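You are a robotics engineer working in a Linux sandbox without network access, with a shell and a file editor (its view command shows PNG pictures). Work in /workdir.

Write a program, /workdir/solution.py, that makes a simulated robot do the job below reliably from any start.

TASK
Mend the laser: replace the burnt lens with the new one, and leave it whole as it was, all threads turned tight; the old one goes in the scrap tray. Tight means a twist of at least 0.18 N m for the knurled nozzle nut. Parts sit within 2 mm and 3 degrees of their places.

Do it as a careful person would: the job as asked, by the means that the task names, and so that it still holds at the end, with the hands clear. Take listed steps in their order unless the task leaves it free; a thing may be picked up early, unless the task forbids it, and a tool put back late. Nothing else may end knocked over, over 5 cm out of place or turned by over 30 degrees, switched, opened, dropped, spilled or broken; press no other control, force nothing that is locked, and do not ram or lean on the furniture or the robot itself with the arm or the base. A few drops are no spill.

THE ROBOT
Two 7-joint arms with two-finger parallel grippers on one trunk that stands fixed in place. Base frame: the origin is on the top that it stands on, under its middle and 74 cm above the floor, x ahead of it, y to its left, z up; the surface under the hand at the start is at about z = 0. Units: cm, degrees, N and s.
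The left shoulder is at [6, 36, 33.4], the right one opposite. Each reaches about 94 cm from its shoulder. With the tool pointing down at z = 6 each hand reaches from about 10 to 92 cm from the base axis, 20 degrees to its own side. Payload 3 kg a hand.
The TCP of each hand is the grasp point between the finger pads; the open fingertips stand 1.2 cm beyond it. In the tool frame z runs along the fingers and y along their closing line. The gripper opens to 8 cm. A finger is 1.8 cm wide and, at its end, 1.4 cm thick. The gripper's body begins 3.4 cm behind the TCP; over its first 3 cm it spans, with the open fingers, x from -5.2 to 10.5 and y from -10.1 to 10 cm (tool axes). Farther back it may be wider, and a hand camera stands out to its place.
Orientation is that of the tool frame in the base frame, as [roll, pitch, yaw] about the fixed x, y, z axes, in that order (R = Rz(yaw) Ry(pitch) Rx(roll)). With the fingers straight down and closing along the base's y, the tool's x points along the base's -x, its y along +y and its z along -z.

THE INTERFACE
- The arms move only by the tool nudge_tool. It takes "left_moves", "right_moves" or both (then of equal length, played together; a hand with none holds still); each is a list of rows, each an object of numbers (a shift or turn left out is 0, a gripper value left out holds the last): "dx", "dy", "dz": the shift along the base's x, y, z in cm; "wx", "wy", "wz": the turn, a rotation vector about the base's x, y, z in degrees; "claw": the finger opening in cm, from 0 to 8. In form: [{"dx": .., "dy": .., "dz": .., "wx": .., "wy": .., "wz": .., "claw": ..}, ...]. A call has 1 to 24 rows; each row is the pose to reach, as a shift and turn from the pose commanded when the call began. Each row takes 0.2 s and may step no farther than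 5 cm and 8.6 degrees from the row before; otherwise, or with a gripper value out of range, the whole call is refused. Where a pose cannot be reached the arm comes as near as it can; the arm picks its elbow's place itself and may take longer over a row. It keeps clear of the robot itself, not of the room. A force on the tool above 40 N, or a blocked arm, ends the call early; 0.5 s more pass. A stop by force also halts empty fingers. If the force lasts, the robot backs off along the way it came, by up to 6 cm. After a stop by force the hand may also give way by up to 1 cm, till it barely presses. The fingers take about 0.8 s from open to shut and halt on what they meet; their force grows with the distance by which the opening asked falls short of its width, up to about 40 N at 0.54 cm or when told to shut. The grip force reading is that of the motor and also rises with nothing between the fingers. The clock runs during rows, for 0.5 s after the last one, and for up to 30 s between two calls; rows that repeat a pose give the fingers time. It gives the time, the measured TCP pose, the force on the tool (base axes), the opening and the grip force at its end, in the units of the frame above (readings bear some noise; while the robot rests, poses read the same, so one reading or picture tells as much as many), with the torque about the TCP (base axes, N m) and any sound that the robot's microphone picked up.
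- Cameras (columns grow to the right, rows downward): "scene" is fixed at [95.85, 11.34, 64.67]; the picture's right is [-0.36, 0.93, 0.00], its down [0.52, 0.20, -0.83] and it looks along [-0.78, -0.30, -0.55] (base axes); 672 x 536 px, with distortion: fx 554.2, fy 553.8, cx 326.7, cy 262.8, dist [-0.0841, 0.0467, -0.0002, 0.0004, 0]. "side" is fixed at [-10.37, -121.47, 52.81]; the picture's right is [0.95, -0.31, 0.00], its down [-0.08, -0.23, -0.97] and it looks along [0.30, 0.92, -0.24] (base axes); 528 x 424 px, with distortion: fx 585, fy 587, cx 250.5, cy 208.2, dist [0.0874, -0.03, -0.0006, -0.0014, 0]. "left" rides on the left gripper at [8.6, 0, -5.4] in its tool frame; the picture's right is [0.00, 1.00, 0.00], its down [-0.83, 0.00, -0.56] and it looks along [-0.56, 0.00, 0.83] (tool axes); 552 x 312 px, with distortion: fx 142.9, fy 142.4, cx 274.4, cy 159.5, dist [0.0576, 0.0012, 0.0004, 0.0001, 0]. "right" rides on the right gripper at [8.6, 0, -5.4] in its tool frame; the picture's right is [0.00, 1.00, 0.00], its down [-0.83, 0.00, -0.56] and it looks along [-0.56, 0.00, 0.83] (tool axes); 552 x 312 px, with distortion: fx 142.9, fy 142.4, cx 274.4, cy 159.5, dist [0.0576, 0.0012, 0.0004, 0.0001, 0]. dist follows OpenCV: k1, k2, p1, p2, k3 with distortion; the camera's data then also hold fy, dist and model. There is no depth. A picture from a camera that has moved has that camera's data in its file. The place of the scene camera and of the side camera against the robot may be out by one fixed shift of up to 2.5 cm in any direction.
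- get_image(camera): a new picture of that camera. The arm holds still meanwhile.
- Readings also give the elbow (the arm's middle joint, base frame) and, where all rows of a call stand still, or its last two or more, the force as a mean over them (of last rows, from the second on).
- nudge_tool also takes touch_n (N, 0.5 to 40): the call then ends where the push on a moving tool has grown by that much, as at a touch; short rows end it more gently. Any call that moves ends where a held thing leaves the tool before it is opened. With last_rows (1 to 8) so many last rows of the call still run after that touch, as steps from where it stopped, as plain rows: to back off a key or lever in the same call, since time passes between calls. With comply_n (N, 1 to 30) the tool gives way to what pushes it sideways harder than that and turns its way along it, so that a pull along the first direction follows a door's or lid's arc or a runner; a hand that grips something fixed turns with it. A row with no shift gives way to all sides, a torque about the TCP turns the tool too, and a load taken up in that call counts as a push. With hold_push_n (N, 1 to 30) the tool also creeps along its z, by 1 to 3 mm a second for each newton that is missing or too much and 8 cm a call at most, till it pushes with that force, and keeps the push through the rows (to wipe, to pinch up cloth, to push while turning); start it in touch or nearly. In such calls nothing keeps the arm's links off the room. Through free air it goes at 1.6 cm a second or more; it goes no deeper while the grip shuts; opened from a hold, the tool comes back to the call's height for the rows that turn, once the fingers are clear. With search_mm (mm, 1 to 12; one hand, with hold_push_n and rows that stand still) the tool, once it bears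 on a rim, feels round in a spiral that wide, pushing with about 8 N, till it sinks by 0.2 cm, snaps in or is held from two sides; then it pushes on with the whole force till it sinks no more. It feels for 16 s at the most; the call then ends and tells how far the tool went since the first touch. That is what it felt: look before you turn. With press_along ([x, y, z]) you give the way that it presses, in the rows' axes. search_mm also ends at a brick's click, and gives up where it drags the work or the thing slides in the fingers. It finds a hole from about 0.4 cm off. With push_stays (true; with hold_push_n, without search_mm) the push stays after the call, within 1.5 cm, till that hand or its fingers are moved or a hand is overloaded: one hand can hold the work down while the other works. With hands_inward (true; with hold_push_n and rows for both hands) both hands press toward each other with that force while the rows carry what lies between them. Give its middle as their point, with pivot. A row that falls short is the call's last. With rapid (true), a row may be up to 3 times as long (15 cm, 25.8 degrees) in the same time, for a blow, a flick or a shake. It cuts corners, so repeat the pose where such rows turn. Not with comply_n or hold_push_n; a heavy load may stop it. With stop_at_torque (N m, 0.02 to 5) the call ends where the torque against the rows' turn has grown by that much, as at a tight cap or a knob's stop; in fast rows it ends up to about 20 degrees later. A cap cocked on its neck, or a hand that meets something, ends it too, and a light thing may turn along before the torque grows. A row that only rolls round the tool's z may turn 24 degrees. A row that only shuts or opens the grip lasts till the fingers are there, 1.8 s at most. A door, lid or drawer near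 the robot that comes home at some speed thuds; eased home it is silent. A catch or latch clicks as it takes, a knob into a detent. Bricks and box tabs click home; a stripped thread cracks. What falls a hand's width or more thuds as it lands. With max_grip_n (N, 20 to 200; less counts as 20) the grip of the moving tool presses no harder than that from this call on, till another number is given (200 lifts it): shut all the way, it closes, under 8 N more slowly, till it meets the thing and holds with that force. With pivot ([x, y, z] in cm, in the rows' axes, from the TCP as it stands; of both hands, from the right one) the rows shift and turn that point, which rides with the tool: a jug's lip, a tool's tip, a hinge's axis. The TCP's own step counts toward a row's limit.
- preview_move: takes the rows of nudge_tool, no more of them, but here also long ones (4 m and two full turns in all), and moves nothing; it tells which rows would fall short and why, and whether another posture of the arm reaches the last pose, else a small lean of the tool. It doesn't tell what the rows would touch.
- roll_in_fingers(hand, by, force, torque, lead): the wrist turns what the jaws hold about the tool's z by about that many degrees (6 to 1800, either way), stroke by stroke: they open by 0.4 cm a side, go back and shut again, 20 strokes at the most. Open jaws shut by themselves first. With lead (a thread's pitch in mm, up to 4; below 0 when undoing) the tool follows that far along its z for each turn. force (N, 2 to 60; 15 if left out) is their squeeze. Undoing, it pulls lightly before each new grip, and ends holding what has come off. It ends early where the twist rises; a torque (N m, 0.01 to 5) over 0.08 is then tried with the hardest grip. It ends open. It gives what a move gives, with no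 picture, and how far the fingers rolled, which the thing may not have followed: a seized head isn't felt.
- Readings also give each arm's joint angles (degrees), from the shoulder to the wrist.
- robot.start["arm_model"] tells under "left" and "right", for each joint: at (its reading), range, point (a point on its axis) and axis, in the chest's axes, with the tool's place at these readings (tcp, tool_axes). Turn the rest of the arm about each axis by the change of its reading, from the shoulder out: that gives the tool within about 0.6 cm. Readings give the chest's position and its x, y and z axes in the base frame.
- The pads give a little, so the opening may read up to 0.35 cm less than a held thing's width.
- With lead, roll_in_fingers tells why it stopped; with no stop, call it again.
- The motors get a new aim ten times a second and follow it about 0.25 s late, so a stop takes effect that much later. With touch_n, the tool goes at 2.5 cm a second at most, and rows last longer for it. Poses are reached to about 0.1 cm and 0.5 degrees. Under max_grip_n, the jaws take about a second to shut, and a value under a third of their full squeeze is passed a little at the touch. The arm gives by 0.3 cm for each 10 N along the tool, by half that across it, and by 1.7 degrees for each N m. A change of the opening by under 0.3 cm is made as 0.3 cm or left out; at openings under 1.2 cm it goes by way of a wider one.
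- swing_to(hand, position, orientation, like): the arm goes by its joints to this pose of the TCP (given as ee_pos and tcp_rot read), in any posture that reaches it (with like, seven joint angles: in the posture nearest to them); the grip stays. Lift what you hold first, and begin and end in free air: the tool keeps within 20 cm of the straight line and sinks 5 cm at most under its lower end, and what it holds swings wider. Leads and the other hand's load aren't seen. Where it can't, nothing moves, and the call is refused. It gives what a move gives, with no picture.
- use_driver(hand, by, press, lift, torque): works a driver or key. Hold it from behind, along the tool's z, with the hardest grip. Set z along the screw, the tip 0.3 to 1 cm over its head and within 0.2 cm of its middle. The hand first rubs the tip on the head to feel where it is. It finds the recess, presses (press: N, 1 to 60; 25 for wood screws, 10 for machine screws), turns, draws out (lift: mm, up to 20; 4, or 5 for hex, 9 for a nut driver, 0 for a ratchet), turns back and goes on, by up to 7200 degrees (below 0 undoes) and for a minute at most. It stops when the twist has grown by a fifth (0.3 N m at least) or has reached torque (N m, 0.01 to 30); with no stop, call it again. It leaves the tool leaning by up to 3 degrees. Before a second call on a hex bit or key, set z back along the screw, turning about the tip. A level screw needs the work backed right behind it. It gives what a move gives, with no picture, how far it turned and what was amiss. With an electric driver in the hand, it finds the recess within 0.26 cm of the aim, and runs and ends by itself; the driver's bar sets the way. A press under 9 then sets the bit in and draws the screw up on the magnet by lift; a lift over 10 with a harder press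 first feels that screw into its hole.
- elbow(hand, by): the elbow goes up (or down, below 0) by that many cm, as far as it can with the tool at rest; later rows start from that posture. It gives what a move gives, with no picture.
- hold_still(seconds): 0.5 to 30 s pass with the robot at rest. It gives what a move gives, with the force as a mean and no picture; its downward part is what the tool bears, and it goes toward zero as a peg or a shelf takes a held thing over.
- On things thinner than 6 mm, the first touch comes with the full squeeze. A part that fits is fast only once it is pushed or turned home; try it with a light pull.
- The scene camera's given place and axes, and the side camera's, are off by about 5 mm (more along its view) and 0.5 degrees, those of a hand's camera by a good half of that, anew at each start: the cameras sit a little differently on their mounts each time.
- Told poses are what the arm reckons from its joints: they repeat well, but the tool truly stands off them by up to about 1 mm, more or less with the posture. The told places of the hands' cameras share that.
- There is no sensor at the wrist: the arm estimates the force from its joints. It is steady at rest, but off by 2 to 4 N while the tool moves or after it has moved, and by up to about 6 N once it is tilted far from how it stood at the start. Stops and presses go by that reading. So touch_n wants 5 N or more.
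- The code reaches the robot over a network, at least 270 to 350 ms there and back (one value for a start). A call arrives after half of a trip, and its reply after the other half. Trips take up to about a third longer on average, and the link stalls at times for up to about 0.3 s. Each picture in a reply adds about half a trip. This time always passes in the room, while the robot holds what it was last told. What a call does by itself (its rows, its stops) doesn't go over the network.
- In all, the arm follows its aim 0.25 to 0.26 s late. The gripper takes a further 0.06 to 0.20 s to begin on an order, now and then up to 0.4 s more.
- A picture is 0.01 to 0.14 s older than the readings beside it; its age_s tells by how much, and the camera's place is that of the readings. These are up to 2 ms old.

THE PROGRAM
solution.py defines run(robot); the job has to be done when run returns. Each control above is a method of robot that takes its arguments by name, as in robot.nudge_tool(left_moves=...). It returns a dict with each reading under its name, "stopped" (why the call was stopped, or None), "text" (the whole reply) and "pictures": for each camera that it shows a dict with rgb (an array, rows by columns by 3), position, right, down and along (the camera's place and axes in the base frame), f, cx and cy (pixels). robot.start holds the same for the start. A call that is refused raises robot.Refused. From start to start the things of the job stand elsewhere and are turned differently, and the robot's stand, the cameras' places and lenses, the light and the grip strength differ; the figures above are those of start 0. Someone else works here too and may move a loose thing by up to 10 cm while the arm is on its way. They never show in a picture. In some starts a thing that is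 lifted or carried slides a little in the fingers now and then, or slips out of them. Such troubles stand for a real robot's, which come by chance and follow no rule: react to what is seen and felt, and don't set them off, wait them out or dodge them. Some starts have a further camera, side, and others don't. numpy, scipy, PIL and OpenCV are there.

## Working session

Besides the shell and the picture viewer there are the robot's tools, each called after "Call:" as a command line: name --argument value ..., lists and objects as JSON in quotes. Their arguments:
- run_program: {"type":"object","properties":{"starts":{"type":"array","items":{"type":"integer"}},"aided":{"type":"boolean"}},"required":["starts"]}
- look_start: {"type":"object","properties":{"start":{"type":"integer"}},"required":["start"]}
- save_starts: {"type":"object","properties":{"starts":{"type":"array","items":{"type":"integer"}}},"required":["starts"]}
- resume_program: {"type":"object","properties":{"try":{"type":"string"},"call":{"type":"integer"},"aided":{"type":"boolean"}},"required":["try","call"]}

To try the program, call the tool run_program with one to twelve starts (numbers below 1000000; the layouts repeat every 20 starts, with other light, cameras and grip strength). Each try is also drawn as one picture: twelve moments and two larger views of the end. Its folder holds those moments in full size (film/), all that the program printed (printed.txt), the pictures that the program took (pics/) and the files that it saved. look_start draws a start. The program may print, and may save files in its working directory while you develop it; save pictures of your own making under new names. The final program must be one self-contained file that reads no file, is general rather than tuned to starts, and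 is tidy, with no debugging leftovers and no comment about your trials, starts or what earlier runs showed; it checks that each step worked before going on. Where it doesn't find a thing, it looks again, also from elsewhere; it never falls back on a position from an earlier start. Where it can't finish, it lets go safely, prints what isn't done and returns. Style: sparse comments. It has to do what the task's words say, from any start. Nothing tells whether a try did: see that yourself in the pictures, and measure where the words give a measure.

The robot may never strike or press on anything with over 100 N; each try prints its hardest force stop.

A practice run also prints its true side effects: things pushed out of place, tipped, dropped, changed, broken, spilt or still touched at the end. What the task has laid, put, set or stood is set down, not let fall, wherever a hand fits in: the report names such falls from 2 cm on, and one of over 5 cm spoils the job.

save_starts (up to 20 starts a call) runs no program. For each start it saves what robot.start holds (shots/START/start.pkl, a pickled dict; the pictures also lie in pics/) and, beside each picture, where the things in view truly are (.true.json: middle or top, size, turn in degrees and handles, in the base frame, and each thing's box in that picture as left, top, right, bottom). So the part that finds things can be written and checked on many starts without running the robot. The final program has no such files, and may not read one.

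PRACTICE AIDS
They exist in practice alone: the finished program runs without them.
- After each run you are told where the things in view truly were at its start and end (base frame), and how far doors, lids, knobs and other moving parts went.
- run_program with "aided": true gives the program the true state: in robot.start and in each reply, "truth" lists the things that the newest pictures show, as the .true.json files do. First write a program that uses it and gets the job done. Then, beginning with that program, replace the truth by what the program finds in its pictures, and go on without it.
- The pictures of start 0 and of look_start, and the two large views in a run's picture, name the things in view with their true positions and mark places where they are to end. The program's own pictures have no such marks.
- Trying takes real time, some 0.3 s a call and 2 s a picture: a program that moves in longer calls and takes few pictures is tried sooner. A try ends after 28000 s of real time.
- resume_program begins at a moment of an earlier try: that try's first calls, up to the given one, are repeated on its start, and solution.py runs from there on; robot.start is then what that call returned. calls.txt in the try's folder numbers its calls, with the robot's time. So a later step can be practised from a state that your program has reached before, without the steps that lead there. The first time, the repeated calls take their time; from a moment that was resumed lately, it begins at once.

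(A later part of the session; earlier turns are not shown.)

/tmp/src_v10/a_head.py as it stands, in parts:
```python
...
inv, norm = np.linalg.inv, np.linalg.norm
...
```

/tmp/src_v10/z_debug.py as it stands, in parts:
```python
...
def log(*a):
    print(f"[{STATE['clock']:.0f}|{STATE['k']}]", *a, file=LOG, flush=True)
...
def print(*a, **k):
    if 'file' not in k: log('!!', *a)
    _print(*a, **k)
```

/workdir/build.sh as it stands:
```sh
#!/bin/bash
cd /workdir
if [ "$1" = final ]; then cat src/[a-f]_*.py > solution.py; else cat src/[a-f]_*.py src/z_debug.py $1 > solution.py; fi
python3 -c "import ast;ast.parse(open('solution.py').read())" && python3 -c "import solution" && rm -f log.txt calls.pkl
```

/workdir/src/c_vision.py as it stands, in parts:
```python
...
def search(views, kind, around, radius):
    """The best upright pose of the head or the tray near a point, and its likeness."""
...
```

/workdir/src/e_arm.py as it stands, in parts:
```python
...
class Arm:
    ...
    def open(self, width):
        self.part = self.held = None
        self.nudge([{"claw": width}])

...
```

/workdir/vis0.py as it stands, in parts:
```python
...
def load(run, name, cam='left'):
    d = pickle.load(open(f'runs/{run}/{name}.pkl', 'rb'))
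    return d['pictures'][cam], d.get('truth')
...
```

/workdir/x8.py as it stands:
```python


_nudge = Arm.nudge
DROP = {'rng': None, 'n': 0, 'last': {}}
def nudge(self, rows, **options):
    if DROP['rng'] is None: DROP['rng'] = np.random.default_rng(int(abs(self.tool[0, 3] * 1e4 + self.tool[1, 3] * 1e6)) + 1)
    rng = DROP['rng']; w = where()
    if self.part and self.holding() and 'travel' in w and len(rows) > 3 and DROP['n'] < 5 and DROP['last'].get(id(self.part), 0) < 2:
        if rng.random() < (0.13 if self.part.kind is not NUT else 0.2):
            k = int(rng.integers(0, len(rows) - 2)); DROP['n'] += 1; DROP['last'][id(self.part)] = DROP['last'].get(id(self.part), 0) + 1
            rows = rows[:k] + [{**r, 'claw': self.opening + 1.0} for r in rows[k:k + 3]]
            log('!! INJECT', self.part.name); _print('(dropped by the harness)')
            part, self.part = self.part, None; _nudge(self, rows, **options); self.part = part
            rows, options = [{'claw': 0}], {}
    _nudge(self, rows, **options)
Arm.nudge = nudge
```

```bash
cd /workdir && grep "!!\|-> examine\|-> follow\|is_seated new\|passed its limit\|close<grip\|lower<set" runs/055_start959/log.txt | sed -e 's/np.float64//g' -e 's/array//g' -e 's/ Tz.*el \[[^]]*\]//' -e 's/  */ /g' -e 's/^\[[0-9]*|/[/' | cut -c1-175; echo "054_start951 28 4" > v/resume.txt && ./build.sh x13.py
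```

```text
[17] -> examine new lens [(([ 34.62, -26.45, 1.79]), (0.72))] [ 38.47 -22.66 -0. ] [([34.6, -26.3, 1.0], 90.0, 180)]
[25] l close<grip<pick_up [ 34.73 -26.05 1.71] yaw -99.7 tilt 22.0 F [-1.4, 0.8, 0.5] 
[43] l lower<set_down<park [44.79 37.71 2.79] yaw -19.8 tilt 65.9 F [0.4, 1.5, 0.8] stopped in row 18 (left hand): the force on the tool changed by as much as was asked 
[57] -> examine new lens [(([45.15, 38.48, 2.6 ]), (0.66))] [44.88 37.68 2.38] [([44.2, 38.9, 2.6], 70.0, 90)]
[64] l close<grip<pick_up [44.27 38.83 2.6 ] yaw -19.1 tilt 0.1 F [-2.5, -0.1, -0.1] 
[69] l lower<set_down<park [46. 38.04 2.5 ] yaw -19.2 tilt 63.9 F [-2.1, 1.2, -0.1] stopped in row 18 (left hand): the force on the tool changed by as much as was asked 
[82] -> examine new lens [(([46.38, 37.92, -0. ]), (0.9))] [46.4 37.91 1.66] [([46.4, 38.1, 1.0], -14.0, 0)]
[85] -> follow new lens True [46.4 37.87 -0. ] [([46.4, 38.1, 1.0], -14.0, 0)]
[89] l close<grip<pick_up [46.38 37.88 1.89] yaw -89.6 tilt 0.1 F [-2.0, 0.0, 1.4] 
[101] -> is_seated new lens True [30.99 -1.11 6. ] [([31.0, -1.0, 7.0], -15.0, 0)]
[101] !! step done
```

Call:
resume_program --try "runs/054_start951" --call 227 --aided true

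```text
start 951: the program ran to its end; ended at 645 s after 72 calls; force stops 0; side effects: none; picture: runs/056_start951/film.png
truly, at the start (base frame, cm): lens middle [22.3, -29.3, 1.0], turned -81.0 degrees; pressure ring middle [31.0, -6.0, 8.1], turned -90.0 degrees; gas nozzle middle [31.0, -6.0, 12.0], turned -90.0 degrees; knurled nozzle nut middle [31.0, -0.5, 10.6], turned -90.0 degrees; knurled nozzle nut middle [31.0, -11.5, 10.6], turned -90.0 degrees; burnt lens middle [31.0, -6.0, 6.9], turned -90.0 degrees; scrap tray top [31.0, 24.0, 0.4], turned -90.0 degrees; leaflet middle [61.6, -6.1, 13.3], turned -73.0 degrees; torch middle [68.0, 38.0, 2.2], turned -70.0 degrees
truly, at the end (base frame, cm): lens middle [22.3, -29.3, 1.0], turned -81.0 degrees; pressure ring middle [45.9, 22.1, 0.9], turned -90.0 degrees; gas nozzle middle [18.0, 2.0, 3.0], turned -70.0 degrees; knurled nozzle nut middle [37.9, -24.1, 0.8], turned -30.0 degrees; burnt lens middle [31.2, 27.0, 1.4], turned -85.0 degrees; scrap tray top [31.1, 26.9, 0.4], turned -79.0 degrees
step done
step done
```

```bash
cd /workdir && grep "!!\|-> examine\|-> follow\|passed its limit\|close<grip\|lower<set" runs/056_start951/log.txt | sed -e 's/np.float64//g' -e 's/array//g' -e 's/ Tz.*el \[[^]]*\]//' -e 's/  */ /g' -e 's/^\[[0-9]*|/[/' | cut -c1-135; echo; grep -B4 -A2 "passed its limit" runs/054_start959/log.txt | sed -e 's/ Tz[^w]*w/ w/' -e 's/ g [0-9].*el \[[^]]*\]//' -e 's/  */ /g' | cut -c1-200
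```

```text
[7] l lower<set_down<park [34.05 9.87 3.25] yaw -90.3 tilt 0.0 F [1.1, 0.5, 1.5] stopped in row 7 (left hand): the force on the tool ch
[8] l lower<set_down<park [34.04 9.87 3.25] yaw -90.3 tilt 0.0 F [-0.8, 0.6, 3.4] stopped in row 4 (left hand): the force on the tool c
[11] -> follow pressure ring True [34.01 9.92 1.3 ] [([33.9, 10.0, 2.2], -90.0, 0)]
[17] l close<grip<pick_up [34.04 9.9 3.44] yaw -90.1 tilt 0.0 F [-0.7, 0.4, 1.7] 
[25] l lower<set_down<park [46.03 21.97 2.15] yaw -90.1 tilt 0.0 F [-0.6, 0.6, 2.3] stopped in row 16 (left hand): the force on the too
[28] -> follow pressure ring True [46.03 22.02 -0. ] [([45.9, 22.1, 0.9], -90.0, 0)]
[28] !! step done
[45] -> follow burnt lens True [34. 10.03 -0. ] [([33.9, 10.0, 1.0], -90.0, 0)]
[50] r close<grip<pick_up [34. 10.08 1.92] yaw -129.6 tilt 0.0 F [-0.1, -0.1, 2.1] 
[58] r lower<set_down<discard [31.25 27.03 2.33] yaw -125.0 tilt 0.1 F [0.9, -2.1, 0.1] stopped in row 17 (right hand): the force on th
[61] -> follow burnt lens True [31.29 27.02 0.4 ] [([31.2, 27.0, 1.4], -85.0, 0)]
[61] !! step done

[361|152] l move<travel<park [39.96 13.83 4.68] yaw -109.4 tilt 9.9 F [-0.2, 0.2, -1.4] w 2.58 
[363|153] l straighten<travel<park [40.02 13.76 4.67] yaw -109.3 tilt 9.8 F [-1.4, -0.7, -1.0] w 2.58 
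[364|154] l straighten<travel<park [40.04 13.63 4.66] yaw -109.3 tilt 9.8 F [-0.1, -0.1, -0.6] w 2.58 
[366|155] l move<set_down<park [39.94 13.86 3.26] yaw -109.3 tilt 10.1 F [0.9, -1.0, 0.1] w 2.58 
[370|156] l lower<set_down<park [39.96 13.8 1.36] yaw -109.3 tilt 10.1 F [-0.4, 0.2, 0.2] w 2.56 stopped in row 15 (left hand): the force on the tool passed its limit at 40 N (the readings are from af
[371|157] l open<set_down<park [39.96 13.8 1.36] yaw -109.3 tilt 10.1 F [-0.3, 0.2, 0.7] w 4.07 
[373|158] l move<set_down<park [39.94 13.86 5.86] yaw -109.3 tilt 10.1 F [-0.5, -0.2, -2.3] w 4.07 
```

```bash
cd /workdir && cp -r src /tmp/src_v11 && ./build.sh final && cp solution.py /tmp/final_v3.py && ./build.sh x8.py
```

```text
(no output)
```

Call:
run_program --starts '[960,962,965,967,969,970,972,974,975,978]' --aided true

```text
start 960: the program ran to its end; ended at 1044 s after 514 calls; force stops 0; side effects: none; picture: runs/057_start960/film.png
truly, at the start (base frame, cm): lens middle [15.6, -23.1, 1.0], turned -178.0 degrees; pressure ring middle [31.0, -11.0, 8.1], turned -90.0 degrees; gas nozzle middle [31.0, -11.0, 12.0], turned -90.0 degrees; knurled nozzle nut middle [31.0, -5.5, 10.6], turned -90.0 degrees; knurled nozzle nut middle [31.0, -16.5, 10.6], turned -90.0 degrees; burnt lens middle [31.0, -11.0, 6.9], turned -90.0 degrees; scrap tray top [31.0, 19.0, 0.4], turned -90.0 degrees; leaflet middle [62.3, -4.1, 13.3], turned -93.0 degrees; torch middle [68.0, 33.0, 2.2], turned -70.0 degrees
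truly, at the end (base frame, cm): lens middle [31.0, -11.0, 6.9], turned 111.0 degrees; pressure ring middle [31.0, -11.0, 8.1], turned -80.0 degrees; gas nozzle middle [31.0, -11.0, 12.0], turned -90.0 degrees; knurled nozzle nut middle [31.0, -5.5, 10.6], turned -1.0 degrees; knurled nozzle nut middle [31.0, -16.5, 10.6], turned -77.0 degrees; burnt lens middle [31.1, 19.1, 1.4], turned -135.0 degrees; scrap tray top [31.0, 19.0, 0.4], turned -90.0 degrees
(dropped by the harness)
Trying again: the nozzle nut slipped.
(dropped by the harness)
Trying again: the gas nozzle slipped.
(dropped by the harness)
Trying again: the pressure ring slipped.
(dropped by the harness)
Trying again: the nozzle nut slipped.
The lens is replaced and the head is whole and tight.

start 962: the program ran to its end; ended at 1814 s after 847 calls; force stops 0; side effects: none; picture: runs/057_start962/film.png
truly, at the start (base frame, cm): lens middle [29.9, -28.3, 1.0], turned -42.0 degrees; pressure ring middle [26.0, -6.0, 8.1], turned -90.0 degrees; gas nozzle middle [26.0, -6.0, 12.0], turned -90.0 degrees; knurled nozzle nut middle [26.0, -0.5, 10.6], turned -90.0 degrees; knurled nozzle nut middle [26.0, -11.5, 10.6], turned -90.0 degrees; burnt lens middle [26.0, -6.0, 6.9], turned -90.0 degrees; scrap tray top [26.0, 24.0, 0.4], turned -90.0 degrees; leaflet middle [56.7, -4.0, 13.3], turned -106.0 degrees
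truly, at the end (base frame, cm): lens middle [26.0, -5.9, 6.9], turned -32.0 degrees; pressure ring middle [26.0, -5.9, 8.1], turned 45.0 degrees; gas nozzle middle [26.0, -6.0, 12.0], turned -90.0 degrees; knurled nozzle nut middle [26.0, -0.5, 10.6], turned -122.0 degrees; knurled nozzle nut middle [26.0, -11.5, 10.6], turned -85.0 degrees; burnt lens middle [25.8, 25.0, 1.4], turned -139.0 degrees; scrap tray top [25.9, 24.9, 0.4], turned -92.0 degrees
(dropped by the harness)
Trying again: the nozzle nut slipped.
(dropped by the harness)
Trying again: the nozzle nut slipped.
(dropped by the harness)
Trying again: the gas nozzle slipped.
(dropped by the harness)
Trying again: the new lens slipped.
(dropped by the harness)
Trying again: the pressure ring slipped.
Trying again: the pressure ring slipped.
The lens is replaced and the head is whole and tight.

start 965: the program ran to its end; ended at 1033 s after 512 calls; force stops 0; side effects: none; picture: runs/057_start965/film.png
truly, at the start (base frame, cm): lens middle [26.5, -20.1, 1.0], turned 138.0 degrees; pressure ring middle [26.0, -1.0, 8.1], turned -90.0 degrees; gas nozzle middle [26.0, -1.0, 12.0], turned -90.0 degrees; knurled nozzle nut middle [26.0, 4.5, 10.6], turned -90.0 degrees; knurled nozzle nut middle [26.0, -6.5, 10.6], turned -90.0 degrees; burnt lens middle [26.0, -1.0, 6.9], turned -90.0 degrees; scrap tray top [26.0, 29.0, 0.4], turned -90.0 degrees; leaflet middle [55.1, -5.7, 13.3], turned -100.0 degrees; torch middle [63.0, 43.0, 2.2], turned -70.0 degrees
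truly, at the end (base frame, cm): lens middle [26.0, -1.0, 6.9], turned -90.0 degrees; pressure ring middle [26.0, -1.0, 8.1], turned -80.0 degrees; gas nozzle middle [26.0, -1.0, 12.0], turned -90.0 degrees; knurled nozzle nut middle [26.0, 4.5, 10.6], turned 135.0 degrees; knurled nozzle nut middle [26.0, -6.5, 10.6], turned 3.0 degrees; burnt lens middle [26.1, 29.0, 1.4], turned -45.0 degrees; scrap tray top [26.0, 29.0, 0.4], turned -90.0 degrees
(dropped by the harness)
Trying again: the nozzle nut slipped.
(dropped by the harness)
Trying again: the new lens slipped.
(dropped by the harness)
Trying again: the nozzle nut slipped.
The lens is replaced and the head is whole and tight.

start 967: the program ran to its end; ended at 995 s after 460 calls; force stops 0; side effects: none; picture: runs/057_start967/film.png
truly, at the start (base frame, cm): lens middle [21.5, -19.0, 1.0], turned -141.0 degrees; pressure ring middle [31.0, -1.0, 8.1], turned -90.0 degrees; gas nozzle middle [31.0, -1.0, 12.0], turned -90.0 degrees; knurled nozzle nut middle [31.0, 4.5, 10.6], turned -90.0 degrees; knurled nozzle nut middle [31.0, -6.5, 10.6], turned -90.0 degrees; burnt lens middle [31.0, -1.0, 6.9], turned -90.0 degrees; leaflet middle [56.2, -1.2, 13.3], turned -81.0 degrees; torch middle [68.0, 43.0, 2.2], turned -70.0 degrees; scrap tray middle [31.0, 29.0, 1.4], turned -90.0 degrees
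truly, at the end (base frame, cm): lens middle [31.0, -1.0, 6.9], turned -141.0 degrees; pressure ring middle [31.0, -0.9, 8.1], turned -89.0 degrees; gas nozzle middle [31.1, -1.0, 12.0], turned -90.0 degrees; knurled nozzle nut middle [31.0, 4.5, 10.6], turned 18.0 degrees; knurled nozzle nut middle [31.0, -6.5, 10.6], turned 79.0 degrees; burnt lens middle [31.1, 29.1, 1.4], turned -135.0 degrees; scrap tray top [31.0, 29.0, 0.4], turned -90.0 degrees
(dropped by the harness)
Trying again: the gas nozzle shifted in the fingers.
Trying again: the gas nozzle slipped.
(dropped by the harness)
Trying again: the pressure ring slipped.
(dropped by the harness)
Trying again: the nozzle nut slipped.
The lens is replaced and the head is whole and tight.

start 969: the program ran to its end; ended at 1568 s after 757 calls; force stops 0; side effects: none; picture: runs/057_start969/film.png
truly, at the start (base frame, cm): lens middle [35.2, -19.2, 1.0], turned -6.0 degrees; pressure ring middle [26.0, -6.0, 8.1], turned -90.0 degrees; gas nozzle middle [26.0, -6.0, 12.0], turned -90.0 degrees; knurled nozzle nut middle [26.0, -0.5, 10.6], turned -90.0 degrees; knurled nozzle nut middle [26.0, -11.5, 10.6], turned -90.0 degrees; burnt lens middle [26.0, -6.0, 6.9], turned -90.0 degrees; scrap tray top [26.0, 24.0, 0.4], turned -90.0 degrees; leaflet middle [53.1, 4.9, 13.3], turned -86.0 degrees
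truly, at the end (base frame, cm): lens middle [26.0, -6.0, 6.9], turned 124.0 degrees; pressure ring middle [26.0, -5.9, 8.1], turned -89.0 degrees; gas nozzle middle [25.9, -6.0, 12.0], turned -90.0 degrees; knurled nozzle nut middle [26.0, -0.5, 10.6], turned -96.0 degrees; knurled nozzle nut middle [26.0, -11.5, 10.6], turned 90.0 degrees; burnt lens middle [26.0, 24.1, 1.4], turned -44.0 degrees; scrap tray top [26.0, 24.0, 0.4], turned -90.0 degrees
(dropped by the harness)
Trying again: the nozzle nut slipped.
(dropped by the harness)
Trying again: the nozzle nut slipped.
Trying again: the fingers missed the nozzle nut.
(dropped by the harness)
Trying again: the gas nozzle slipped.
(dropped by the harness)
Trying again: the pressure ring slipped.
(dropped by the harness)
Trying again: the nozzle nut slipped.
The lens is replaced and the head is whole and tight.

start 970: the program ran to its end; ended at 1115 s after 529 calls; force stops 0; side effects: none; picture: runs/057_start970/film.png
truly, at the start (base frame, cm): lens middle [29.7, -19.2, 1.0], turned 51.0 degrees; pressure ring middle [31.0, -1.0, 8.1], turned -90.0 degrees; gas nozzle middle [31.0, -1.0, 12.0], turned -90.0 degrees; knurled nozzle nut middle [31.0, 4.5, 10.6], turned -90.0 degrees; knurled nozzle nut middle [31.0, -6.5, 10.6], turned -90.0 degrees; burnt lens middle [31.0, -1.0, 6.9], turned -90.0 degrees; scrap tray top [31.0, 29.0, 0.4], turned -90.0 degrees; leaflet middle [62.7, -13.4, 13.3], turned -96.0 degrees; torch middle [68.0, 43.0, 2.2], turned -70.0 degrees
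truly, at the end (base frame, cm): lens middle [31.0, -1.0, 6.9], turned 73.0 degrees; pressure ring middle [31.0, -1.0, 8.1], turned -73.0 degrees; gas nozzle middle [31.0, -1.0, 12.0], turned -90.0 degrees; knurled nozzle nut middle [31.0, 4.5, 10.6], turned 91.0 degrees; knurled nozzle nut middle [31.0, -6.5, 10.6], turned -137.0 degrees; burnt lens middle [31.3, 29.1, 1.4], turned -133.0 degrees; scrap tray top [31.0, 29.0, 0.4], turned -90.0 degrees
(dropped by the harness)
Trying again: the nozzle nut slipped.
(dropped by the harness)
Trying again: the pressure ring slipped.
(dropped by the harness)
Trying again: the burnt lens slipped.
The lens is replaced and the head is whole and tight.

start 972: the program ran to its end; ended at 952 s after 448 calls; force stops 0; side effects: none; picture: runs/057_start972/film.png
truly, at the start (base frame, cm): lens middle [20.7, -4.7, 1.0], turned 71.0 degrees; pressure ring middle [31.0, -11.0, 8.1], turned -90.0 degrees; gas nozzle middle [31.0, -11.0, 12.0], turned -90.0 degrees; knurled nozzle nut middle [31.0, -5.5, 10.6], turned -90.0 degrees; knurled nozzle nut middle [31.0, -16.5, 10.6], turned -90.0 degrees; burnt lens middle [31.0, -11.0, 6.9], turned -90.0 degrees; scrap tray top [31.0, 19.0, 0.4], turned -90.0 degrees; leaflet middle [55.9, -4.2, 13.3], turned -89.0 degrees; torch middle [68.0, 33.0, 2.2], turned -70.0 degrees
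truly, at the end (base frame, cm): lens middle [31.0, -11.0, 6.9], turned -15.0 degrees; pressure ring middle [31.0, -10.9, 8.1], turned -89.0 degrees; gas nozzle middle [31.0, -10.9, 12.0], turned -90.0 degrees; knurled nozzle nut middle [31.0, -5.5, 10.6], turned -16.0 degrees; knurled nozzle nut middle [31.0, -16.5, 10.6], turned 21.0 degrees; burnt lens middle [30.9, 19.0, 1.4], turned -135.0 degrees; scrap tray top [31.0, 19.0, 0.4], turned -90.0 degrees
(dropped by the harness)
Trying again: the pressure ring slipped.
The lens is replaced and the head is whole and tight.

start 974: the program ran to its end; ended at 1038 s after 500 calls; force stops 0; side effects: none; picture: runs/057_start974/film.png
truly, at the start (base frame, cm): lens middle [27.1, -30.4, 1.0], turned 5.0 degrees; pressure ring middle [26.0, -6.0, 8.1], turned -90.0 degrees; gas nozzle middle [26.0, -6.0, 12.0], turned -90.0 degrees; knurled nozzle nut middle [26.0, -0.5, 10.6], turned -90.0 degrees; knurled nozzle nut middle [26.0, -11.5, 10.6], turned -90.0 degrees; burnt lens middle [26.0, -6.0, 6.9], turned -90.0 degrees; scrap tray top [26.0, 24.0, 0.4], turned -90.0 degrees; leaflet middle [52.9, -8.8, 13.3], turned -104.0 degrees; torch middle [63.0, 38.0, 2.2], turned -70.0 degrees
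truly, at the end (base frame, cm): lens middle [26.0, -6.0, 6.9], turned 167.0 degrees; pressure ring middle [26.0, -5.9, 8.1], turned -89.0 degrees; gas nozzle middle [26.0, -6.1, 12.0], turned -90.0 degrees; knurled nozzle nut middle [26.0, -0.5, 10.6], turned 109.0 degrees; knurled nozzle nut middle [26.0, -11.5, 10.6], turned -8.0 degrees; burnt lens middle [26.1, 24.0, 1.4], turned -134.0 degrees; scrap tray top [26.0, 24.0, 0.4], turned -90.0 degrees
(dropped by the harness)
Trying again: the new lens slipped.
(dropped by the harness)
Trying again: the nozzle nut slipped.
The lens is replaced and the head is whole and tight.

start 975: the program ran to its end; ended at 2171 s after 1019 calls; force stops 0; side effects: wh nut0 on the floor; picture: runs/057_start975/film.png
truly, at the start (base frame, cm): lens middle [15.8, -24.2, 1.0], turned 79.0 degrees; pressure ring middle [31.0, -6.0, 8.1], turned -90.0 degrees; gas nozzle middle [31.0, -6.0, 12.0], turned -90.0 degrees; knurled nozzle nut middle [31.0, -0.5, 10.6], turned -90.0 degrees; knurled nozzle nut middle [31.0, -11.5, 10.6], turned -90.0 degrees; burnt lens middle [31.0, -6.0, 6.9], turned -90.0 degrees; scrap tray top [31.0, 24.0, 0.4], turned -90.0 degrees; leaflet middle [55.0, -4.5, 13.3], turned -85.0 degrees; torch middle [68.0, 38.0, 2.2], turned -70.0 degrees
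truly, at the end (base frame, cm): lens middle [15.8, -24.2, 1.0], turned 79.0 degrees; pressure ring middle [31.0, -6.0, 8.1], turned -90.0 degrees; gas nozzle middle [31.0, -5.9, 12.0], turned -89.0 degrees; knurled nozzle nut middle [-61.8, -172.3, -72.7], turned 74.0 degrees; knurled nozzle nut middle [34.1, -24.2, 0.8], turned -49.0 degrees; burnt lens middle [31.0, -6.0, 6.9], turned -90.0 degrees; scrap tray top [31.0, 24.0, 0.4], turned -90.0 degrees
Trying again: the nozzle nut slipped.
Trying again: the fingers missed the nozzle nut.
Trying again: the fingers missed the nozzle nut.
Trying again: there is no clear way to the nozzle nut.
Trying again: there is no clear way to the nozzle nut.
Trying again: there is no clear way to the nozzle nut.
Trying again: there is no clear way to the nozzle nut.
Stopped: there is no clear way to the nozzle nut. Not done: take off the nozzle nut; take off the gas nozzle; take off the pressure ring; put the burnt lens in the scrap tray; fit the new lens; fit the pressure ring; fit the gas nozzle; fit the nozzle nut; fit the nozzle nut; check the nuts

start 978: the program ran to its end; ended at 1143 s after 534 calls; force stops 0; side effects: none; picture: runs/057_start978/film.png
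truly, at the start (base frame, cm): lens middle [22.0, -19.9, 1.0], turned 33.0 degrees; pressure ring middle [31.0, -11.0, 8.1], turned -90.0 degrees; gas nozzle middle [31.0, -11.0, 12.0], turned -90.0 degrees; knurled nozzle nut middle [31.0, -5.5, 10.6], turned -90.0 degrees; knurled nozzle nut middle [31.0, -16.5, 10.6], turned -90.0 degrees; burnt lens middle [31.0, -11.0, 6.9], turned -90.0 degrees; scrap tray top [31.0, 19.0, 0.4], turned -90.0 degrees; leaflet middle [61.2, -13.7, 13.3], turned -92.0 degrees
truly, at the end (base frame, cm): lens middle [30.9, -10.9, 6.9], turned 124.0 degrees; pressure ring middle [31.0, -10.9, 8.1], turned -79.0 degrees; gas nozzle middle [31.0, -11.0, 12.0], turned -89.0 degrees; knurled nozzle nut middle [31.0, -5.5, 10.6], turned 6.0 degrees; knurled nozzle nut middle [31.0, -16.5, 10.6], turned -29.0 degrees; burnt lens middle [30.9, 19.0, 1.4], turned -157.0 degrees; scrap tray top [31.0, 19.0, 0.4], turned -90.0 degrees
Trying again: the nozzle nut slipped.
(dropped by the harness)
Trying again: the burnt lens slipped.
(dropped by the harness)
Trying again: the nozzle nut slipped.
The lens is replaced and the head is whole and tight.
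```

```bash
cd /workdir && cat > /tmp/t5.py <<'EOF'
import glob,re,pickle,numpy as np,sys
rows=[]
for f in sorted(glob.glob('runs/0[3-9]*/log.txt')):
    L=open(f).read().split('\n'); R=f.split('/')[1]
    if not any('calibrate<survey' in l for l in L): continue
    for i,l in enumerate(L):
        m=re.search(r'Trying again: the (.*) slipped',l)
        if not m: continue
        nm=m.group(1); inj=any('INJECT' in x for x in L[i-4:i])
        if 'shifted' in ''.join(L[i-4:i]): continue
        mv=[x for x in L[max(i-6,0):i] if ' yaw ' in x and ' F ' in x][-1]
        p=np.array([float(x) for x in re.search(r'\[ *(-?[\d.]+) +(-?[\d.]+) +(-?[\d.]+) *\] yaw',mv).groups()])
        d=pickle.load(open(f.replace('log.txt','v012.pkl'),'rb')); H=d['head']; q=(np.linalg.inv(H)@np.r_[p,1])[:3]
        end=None
        for x in L[i:]:
            if ('-> examine '+nm in x or '-> is_seated '+nm in x):
                c=[np.array([float(v) for v in t]) for t in re.findall(r'\(\[(-?[\d.]+), (-?[\d.]+), (-?[\d.]+)\], -?[\d.]+, \d+\)',x)]
                if nm=='nozzle nut':
                    prev=[y for y in L[:i] if '] look ' in y][-1]; n=int(prev.split('look ')[1].split()[0]); P=pickle.load(open(f.replace('log.txt',f'v{n:03d}.pkl'),'rb'))['parts']
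                    for T,_ in P[:2]: c=[k for k in c if np.linalg.norm(k[:2]-T[:2,3])>0.5 or np.linalg.norm(k[:2]-p[:2])<3]
                if c: end=min(c,key=lambda k:np.linalg.norm(k[:2]-p[:2])); break
            if '== take' in x: break
        rows.append((nm,inj,R,q,np.nan if end is None else np.linalg.norm(end[:2]-p[:2]),mv.split()[2][:24]))
for nm in sorted({r[0] for r in rows}):
    rs=[r for r in rows if r[0]==nm]; print(nm,len(rs),'natural',sum(not r[1] for r in rs),'dist',np.round(np.nanpercentile([r[4] for r in rs],[50,75,90,100])),'lost',sum(np.isnan(r[4]) for r in rs))
rs=[r for r in rows if r[0]=='nozzle nut']
for name,sel in [('low z<7',lambda q:q[2]<7),('over head',lambda q:q[2]>=7 and abs(q[0])<7.5 and abs(q[1])<11.5),('high, off head',lambda q:q[2]>=7 and not(abs(q[0])<7.5 and abs(q[1])<11.5))]:
    print(name,[(int(r[3][2]),'lost' if np.isnan(r[4]) else int(r[4]),'i' if r[1] else 'N') for r in rs if sel(r[3])])
print([ (r[2],r[3].round(1),r[5]) for r in rs if not r[4]<25])
import collections; print(collections.Counter(r[5] for r in rows if not r[1]))
EOF
python3 /tmp/t5.py 2>&1 | sed -e "s/'//g" -e 's/, /,/g'
```

```text
burnt lens 13 natural 3 dist [ 5.  9. 11. 17.] lost 0
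gas nozzle 17 natural 6 dist [3. 6. 8. 8.] lost 0
new lens 14 natural 4 dist [1. 2. 5. 6.] lost 0
nozzle nut 70 natural 24 dist [  2.   9.  19. 261.] lost 0
pressure ring 32 natural 13 dist [ 1.  2.  4. 17.] lost 0
low z<7 [(3,0,N),(4,0,i),(4,0,i),(3,1,N),(4,3,N),(4,0,N),(4,0,N),(4,0,i),(4,0,i),(4,9,i),(4,7,i),(4,0,i),(4,0,i),(4,0,i),(5,2,i)]
over head [(14,1,N),(14,12,i),(14,11,i),(14,9,i),(14,17,i),(14,8,N),(14,21,i),(25,18,N),(14,11,N),(14,6,i),(13,261,i),(14,15,i),(25,46,N),(13,199,N)]
high,off head [(11,2,N),(12,1,N),(21,5,N),(16,2,N),(13,3,N),(12,7,i),(13,0,N),(10,4,i),(11,0,i),(9,1,i),(11,1,i),(11,2,i),(10,0,i),(10,0,i),(11,4,i),(21,0,i),(18,0,N),(19,19,N),(29,19,N),(12,2,i),(12,0,i),(15,0,i),(12,17,N),(12,18,N),(13,6,N),(12,0,i),(13,14,i),(11,1,i),(8,0,i),(10,8,i),(15,0,i),(12,2,i),(12,1,i),(8,0,i),(12,0,i),(11,7,i),(12,0,i),(11,4,i),(12,0,i),(13,1,N),(10,6,i)]
[(054_start946,array([  1.6,-10.2, 13.8]),move<travel<park),(054_start957,array([ 0.8, 6.1,25.6]),move<travel<install),(057_start975,array([-0.1, 9.9,14. ]),move<travel<park)]
Counter({move<travel<park: 21,move<travel<install: 15,move<pick_up<take: 9,move<travel<discard: 3,move<take_out<take: 2})
```

```bash
cd /workdir && ./build.sh final && cmp solution.py /tmp/final_v3.py; wc -l solution.py; awk 'length>110' solution.py | wc -l; python3 -m pyflakes solution.py 2>&1 | head; grep -n "open(\"\|open('\|pickle\|truth\|import " solution.py; grep -n "#" solution.py | grep -v "# ----" | sed 's/.*#/#/' ; python3 - <<'EOF'
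import ast,re
s=open('/workdir/solution.py').read(); t=ast.parse(s)
names=[n.name for n in ast.walk(t) if isinstance(n,(ast.FunctionDef,ast.ClassDef))]+[x.id for n in ast.walk(t) if isinstance(n,ast.Assign) for tt in n.targets for x in ast.walk(tt) if isinstance(x,ast.Name) and x.id.isupper()]
print('unused:',[n for n in set(names) if len(re.findall(r'\b'+n+r'\b',s))<2])
EOF
```

```text
1725 solution.py
0
python3.13: No module named pyflakes
5:from collections import namedtuple
6:from contextlib import suppress
7:from itertools import chain, islice, product
9:import cv2
10:import numpy as np
11:from scipy import ndimage
12:from scipy.spatial.transform import Rotation
# The laser head, measured from the middle of its foot.
# the TCP's height at a nut; it keeps the palm off the nozzle's tip
# any wider, and a finger brushes the nozzle as the wrist rolls
# any farther, and the hand's camera meets the table
# N m
# a wall may stand just beyond the left shoulder
# a camera farther out may see in under things that lean back
# of the upper arm; keeps the left elbow off the wall
# Bent backward, the wrist flips over.
# Where one arm has failed to right a toppled part, the other gets a turn.
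# A plate that stands on edge is pinched by its upper edge.
# The wrist should be able to bring the plate back the way round that it was.
# The burnt lens has come along under the ring.
unused: ['run']
```

Call:
run_program --starts '[1000,1001,1002,1003,1004,1005,1006,1007,1008,1009]'

```text
start 1000: the program ran to its end; ended at 900 s after 417 calls; force stops 0; side effects: none; picture: runs/058_start1000/film.png
truly, at the start (base frame, cm): lens middle [15.6, -23.1, 1.0], turned -178.0 degrees; pressure ring middle [31.0, -11.0, 8.1], turned -90.0 degrees; gas nozzle middle [31.0, -11.0, 12.0], turned -90.0 degrees; knurled nozzle nut middle [31.0, -5.5, 10.6], turned -90.0 degrees; knurled nozzle nut middle [31.0, -16.5, 10.6], turned -90.0 degrees; burnt lens middle [31.0, -11.0, 6.9], turned -90.0 degrees; scrap tray top [31.0, 19.0, 0.4], turned -90.0 degrees; leaflet middle [62.3, -4.1, 13.3], turned -93.0 degrees; torch middle [68.0, 33.0, 2.2], turned -70.0 degrees
truly, at the end (base frame, cm): lens middle [31.0, -11.0, 6.9], turned -178.0 degrees; pressure ring middle [31.0, -10.9, 8.1], turned -80.0 degrees; gas nozzle middle [31.0, -11.0, 12.0], turned -90.0 degrees; knurled nozzle nut middle [31.0, -5.5, 10.6], turned 99.0 degrees; knurled nozzle nut middle [31.0, -16.5, 10.6], turned 17.0 degrees; burnt lens middle [31.1, 19.1, 1.4], turned -134.0 degrees; scrap tray top [31.0, 19.0, 0.4], turned -90.0 degrees
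The lens is replaced and the head is whole and tight.

start 1001: the program ran to its end; ended at 896 s after 419 calls; force stops 0; side effects: none; picture: runs/058_start1001/film.png
truly, at the start (base frame, cm): lens middle [24.2, -30.3, 1.0], turned 108.0 degrees; pressure ring middle [26.0, -6.0, 8.1], turned -90.0 degrees; gas nozzle middle [26.0, -6.0, 12.0], turned -90.0 degrees; knurled nozzle nut middle [26.0, -0.5, 10.6], turned -90.0 degrees; knurled nozzle nut middle [26.0, -11.5, 10.6], turned -90.0 degrees; burnt lens middle [26.0, -6.0, 6.9], turned -90.0 degrees; scrap tray top [26.0, 24.0, 0.4], turned -90.0 degrees; leaflet middle [56.1, -13.8, 13.3], turned -74.0 degrees; torch middle [63.0, 38.0, 2.2], turned -70.0 degrees
truly, at the end (base frame, cm): lens middle [26.0, -6.0, 6.9], turned 128.0 degrees; pressure ring middle [26.0, -6.0, 8.1], turned -90.0 degrees; gas nozzle middle [26.0, -6.0, 12.0], turned -90.0 degrees; knurled nozzle nut middle [26.0, -0.5, 10.6], turned 103.0 degrees; knurled nozzle nut middle [26.0, -11.5, 10.6], turned 59.0 degrees; burnt lens middle [25.9, 24.0, 1.4], turned -135.0 degrees; scrap tray top [26.0, 24.0, 0.4], turned -90.0 degrees
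The lens is replaced and the head is whole and tight.

start 1002: the program ran to its end; ended at 976 s after 463 calls; force stops 0; side effects: none; picture: runs/058_start1002/film.png
truly, at the start (base frame, cm): lens middle [29.8, -28.3, 1.0], turned -42.0 degrees; pressure ring middle [26.0, -6.0, 8.1], turned -90.0 degrees; gas nozzle middle [26.0, -6.0, 12.0], turned -90.0 degrees; knurled nozzle nut middle [26.0, -0.5, 10.6], turned -90.0 degrees; knurled nozzle nut middle [26.0, -11.5, 10.6], turned -90.0 degrees; burnt lens middle [26.0, -6.0, 6.9], turned -90.0 degrees; scrap tray top [26.0, 24.0, 0.4], turned -90.0 degrees; leaflet middle [56.7, -4.0, 13.3], turned -106.0 degrees
truly, at the end (base frame, cm): lens middle [26.0, -6.0, 6.9], turned -43.0 degrees; pressure ring middle [26.0, -6.0, 8.1], turned -90.0 degrees; gas nozzle middle [25.9, -6.0, 12.0], turned -90.0 degrees; knurled nozzle nut middle [26.0, -0.5, 10.6], turned 104.0 degrees; knurled nozzle nut middle [26.0, -11.5, 10.6], turned 0.0 degrees; burnt lens middle [25.9, 24.0, 1.4], turned -49.0 degrees; scrap tray top [26.0, 24.0, 0.4], turned -90.0 degrees
Trying again: the nozzle nut slipped.
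The lens is replaced and the head is whole and tight.

start 1003: the program ran to its end; ended at 1138 s after 551 calls; force stops 0; side effects: none; picture: runs/058_start1003/film.png
truly, at the start (base frame, cm): lens middle [14.4, -8.7, 1.0], turned 91.0 degrees; pressure ring middle [26.0, -6.0, 8.1], turned -90.0 degrees; gas nozzle middle [26.0, -6.0, 12.0], turned -90.0 degrees; knurled nozzle nut middle [26.0, -0.5, 10.6], turned -90.0 degrees; knurled nozzle nut middle [26.0, -11.5, 10.6], turned -90.0 degrees; burnt lens middle [26.0, -6.0, 6.9], turned -90.0 degrees; scrap tray top [26.0, 24.0, 0.4], turned -90.0 degrees; leaflet middle [55.4, -10.3, 13.3], turned -106.0 degrees; torch middle [63.0, 38.0, 2.2], turned -70.0 degrees; scrap tray middle [26.0, 24.0, 1.4], turned -90.0 degrees
truly, at the end (base frame, cm): lens middle [26.0, -6.0, 6.9], turned 4.0 degrees; pressure ring middle [26.0, -6.0, 8.1], turned 150.0 degrees; gas nozzle middle [26.0, -6.0, 12.0], turned -90.0 degrees; knurled nozzle nut middle [26.0, -0.5, 10.6], turned 106.0 degrees; knurled nozzle nut middle [26.0, -11.5, 10.6], turned -175.0 degrees; burnt lens middle [26.0, 24.3, 1.4], turned -93.0 degrees; scrap tray top [26.0, 24.0, 0.4], turned -90.0 degrees
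Trying again: the burnt lens slipped.
Trying again: the burnt lens slipped.
The lens is replaced and the head is whole and tight.

start 1004: the program ran to its end; ended at 898 s after 445 calls; force stops 0; side effects: none; picture: runs/058_start1004/film.png
truly, at the start (base frame, cm): lens middle [4.7, -20.3, 1.0], turned 161.0 degrees; pressure ring middle [21.0, -11.0, 8.1], turned -90.0 degrees; gas nozzle middle [21.0, -11.0, 12.0], turned -90.0 degrees; knurled nozzle nut middle [21.0, -5.5, 10.6], turned -90.0 degrees; knurled nozzle nut middle [21.0, -16.5, 10.6], turned -90.0 degrees; burnt lens middle [21.0, -11.0, 6.9], turned -90.0 degrees; scrap tray top [21.0, 19.0, 0.4], turned -90.0 degrees; leaflet middle [52.7, 0.3, 13.3], turned -102.0 degrees
truly, at the end (base frame, cm): lens middle [21.0, -11.0, 6.9], turned 172.0 degrees; pressure ring middle [21.1, -10.9, 8.1], turned -90.0 degrees; gas nozzle middle [21.0, -11.0, 12.0], turned -90.0 degrees; knurled nozzle nut middle [21.0, -5.5, 10.6], turned 85.0 degrees; knurled nozzle nut middle [21.0, -16.5, 10.6], turned 82.0 degrees; burnt lens middle [21.1, 19.1, 1.4], turned -116.0 degrees; scrap tray top [21.0, 19.0, 0.4], turned -90.0 degrees
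The lens is replaced and the head is whole and tight.

start 1005: the program ran to its end; ended at 862 s after 394 calls; force stops 0; side effects: none; picture: runs/058_start1005/film.png
truly, at the start (base frame, cm): lens middle [26.5, -20.1, 1.0], turned 138.0 degrees; pressure ring middle [26.0, -1.0, 8.1], turned -90.0 degrees; gas nozzle middle [26.0, -1.0, 12.0], turned -90.0 degrees; knurled nozzle nut middle [26.0, 4.5, 10.6], turned -90.0 degrees; knurled nozzle nut middle [26.0, -6.5, 10.6], turned -90.0 degrees; burnt lens middle [26.0, -1.0, 6.9], turned -90.0 degrees; scrap tray top [26.0, 29.0, 0.4], turned -90.0 degrees; torch middle [63.0, 43.0, 2.2], turned -70.0 degrees; leaflet middle [55.1, -5.7, 13.3], turned -100.0 degrees; scrap tray middle [26.0, 29.0, 1.4], turned -90.0 degrees
truly, at the end (base frame, cm): lens middle [26.0, -1.0, 6.9], turned -82.0 degrees; pressure ring middle [26.0, -1.0, 8.1], turned -79.0 degrees; gas nozzle middle [25.9, -1.0, 12.0], turned -90.0 degrees; knurled nozzle nut middle [26.0, 4.5, 10.6], turned 137.0 degrees; knurled nozzle nut middle [26.0, -6.5, 10.6], turned 3.0 degrees; burnt lens middle [25.9, 29.1, 1.4], turned -44.0 degrees; scrap tray top [26.0, 29.0, 0.4], turned -90.0 degrees
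The lens is replaced and the head is whole and tight.

start 1006: the program ran to its end; ended at 894 s after 420 calls; force stops 0; side effects: none; picture: runs/058_start1006/film.png
truly, at the start (base frame, cm): lens middle [14.9, -9.1, 1.0], turned 19.0 degrees; pressure ring middle [31.0, -11.0, 8.1], turned -90.0 degrees; gas nozzle middle [31.0, -11.0, 12.0], turned -90.0 degrees; knurled nozzle nut middle [31.0, -5.5, 10.6], turned -90.0 degrees; knurled nozzle nut middle [31.0, -16.5, 10.6], turned -90.0 degrees; burnt lens middle [31.0, -11.0, 6.9], turned -90.0 degrees; scrap tray top [31.0, 19.0, 0.4], turned -90.0 degrees; leaflet middle [57.0, -10.6, 13.3], turned -97.0 degrees; scrap tray middle [31.0, 19.0, 1.4], turned -90.0 degrees; torch middle [68.0, 33.0, 2.2], turned -70.0 degrees
truly, at the end (base frame, cm): lens middle [31.0, -11.0, 6.9], turned 149.0 degrees; pressure ring middle [31.0, -10.9, 8.1], turned -80.0 degrees; gas nozzle middle [31.0, -11.1, 12.0], turned -90.0 degrees; knurled nozzle nut middle [31.0, -5.5, 10.6], turned -6.0 degrees; knurled nozzle nut middle [31.0, -16.5, 10.6], turned -85.0 degrees; burnt lens middle [31.0, 19.1, 1.4], turned -45.0 degrees; scrap tray top [31.0, 19.0, 0.4], turned -90.0 degrees
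Trying again: the nozzle nut slipped.
The lens is replaced and the head is whole and tight.

start 1007: the program ran to its end; ended at 894 s after 406 calls; force stops 0; side effects: none; picture: runs/058_start1007/film.png
truly, at the start (base frame, cm): lens middle [21.5, -19.0, 1.0], turned -141.0 degrees; pressure ring middle [31.0, -1.0, 8.1], turned -90.0 degrees; gas nozzle middle [31.0, -1.0, 12.0], turned -90.0 degrees; knurled nozzle nut middle [31.0, 4.5, 10.6], turned -90.0 degrees; knurled nozzle nut middle [31.0, -6.5, 10.6], turned -90.0 degrees; burnt lens middle [31.0, -1.0, 6.9], turned -90.0 degrees; scrap tray top [31.0, 29.0, 0.4], turned -90.0 degrees; leaflet middle [56.2, -1.1, 13.3], turned -81.0 degrees; torch middle [68.0, 43.0, 2.2], turned -70.0 degrees; scrap tray middle [31.0, 29.0, 1.4], turned -90.0 degrees
truly, at the end (base frame, cm): lens middle [30.9, -1.0, 6.9], turned -143.0 degrees; pressure ring middle [31.0, -0.9, 8.1], turned -90.0 degrees; gas nozzle middle [31.0, -1.0, 12.0], turned -90.0 degrees; knurled nozzle nut middle [31.0, 4.5, 10.6], turned 21.0 degrees; knurled nozzle nut middle [31.0, -6.5, 10.6], turned 77.0 degrees; burnt lens middle [31.0, 29.0, 1.4], turned -134.0 degrees; scrap tray top [31.0, 29.0, 0.4], turned -90.0 degrees
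The lens is replaced and the head is whole and tight.

start 1008: the program ran to its end; ended at 794 s after 366 calls; force stops 0; side effects: none; picture: runs/058_start1008/film.png
truly, at the start (base frame, cm): lens middle [23.0, -11.5, 1.0], turned -13.0 degrees; pressure ring middle [31.0, 4.0, 8.1], turned -90.0 degrees; gas nozzle middle [31.0, 4.0, 12.0], turned -90.0 degrees; knurled nozzle nut middle [31.0, 9.5, 10.6], turned -90.0 degrees; knurled nozzle nut middle [31.0, -1.5, 10.6], turned -90.0 degrees; burnt lens middle [31.0, 4.0, 6.9], turned -90.0 degrees; scrap tray top [31.0, 34.0, 0.4], turned -90.0 degrees; leaflet middle [53.8, 4.0, 13.3], turned -84.0 degrees; scrap tray middle [31.0, 34.0, 1.4], turned -90.0 degrees; torch middle [68.0, 48.0, 2.2], turned -70.0 degrees
truly, at the end (base frame, cm): lens middle [31.0, 4.0, 6.9], turned -13.0 degrees; pressure ring middle [31.0, 4.1, 8.1], turned -70.0 degrees; gas nozzle middle [31.0, 4.1, 12.0], turned -90.0 degrees; knurled nozzle nut middle [31.0, 9.5, 10.6], turned -9.0 degrees; knurled nozzle nut middle [31.0, -1.5, 10.6], turned 162.0 degrees; burnt lens middle [30.9, 34.2, 1.4], turned -135.0 degrees; scrap tray top [31.0, 34.0, 0.4], turned -90.0 degrees
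The lens is replaced and the head is whole and tight.

start 1009: the program ran to its end; ended at 834 s after 394 calls; force stops 0; side effects: none; picture: runs/058_start1009/film.png
truly, at the start (base frame, cm): lens middle [35.2, -19.2, 1.0], turned -6.0 degrees; pressure ring middle [26.0, -6.0, 8.1], turned -90.0 degrees; gas nozzle middle [26.0, -6.0, 12.0], turned -90.0 degrees; knurled nozzle nut middle [26.0, -0.5, 10.6], turned -90.0 degrees; knurled nozzle nut middle [26.0, -11.5, 10.6], turned -90.0 degrees; burnt lens middle [26.0, -6.0, 6.9], turned -90.0 degrees; scrap tray top [26.0, 24.0, 0.4], turned -90.0 degrees; leaflet middle [53.1, 4.9, 13.3], turned -86.0 degrees; torch middle [63.0, 38.0, 2.2], turned -70.0 degrees
truly, at the end (base frame, cm): lens middle [26.0, -6.0, 6.9], turned 124.0 degrees; pressure ring middle [26.0, -6.0, 8.1], turned -90.0 degrees; gas nozzle middle [26.0, -6.0, 12.0], turned -90.0 degrees; knurled nozzle nut middle [26.0, -0.5, 10.6], turned 2.0 degrees; knurled nozzle nut middle [26.0, -11.5, 10.6], turned 89.0 degrees; burnt lens middle [26.2, 24.0, 1.4], turned -44.0 degrees; scrap tray top [26.0, 24.0, 0.4], turned -90.0 degrees
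The lens is replaced and the head is whole and tight.
```

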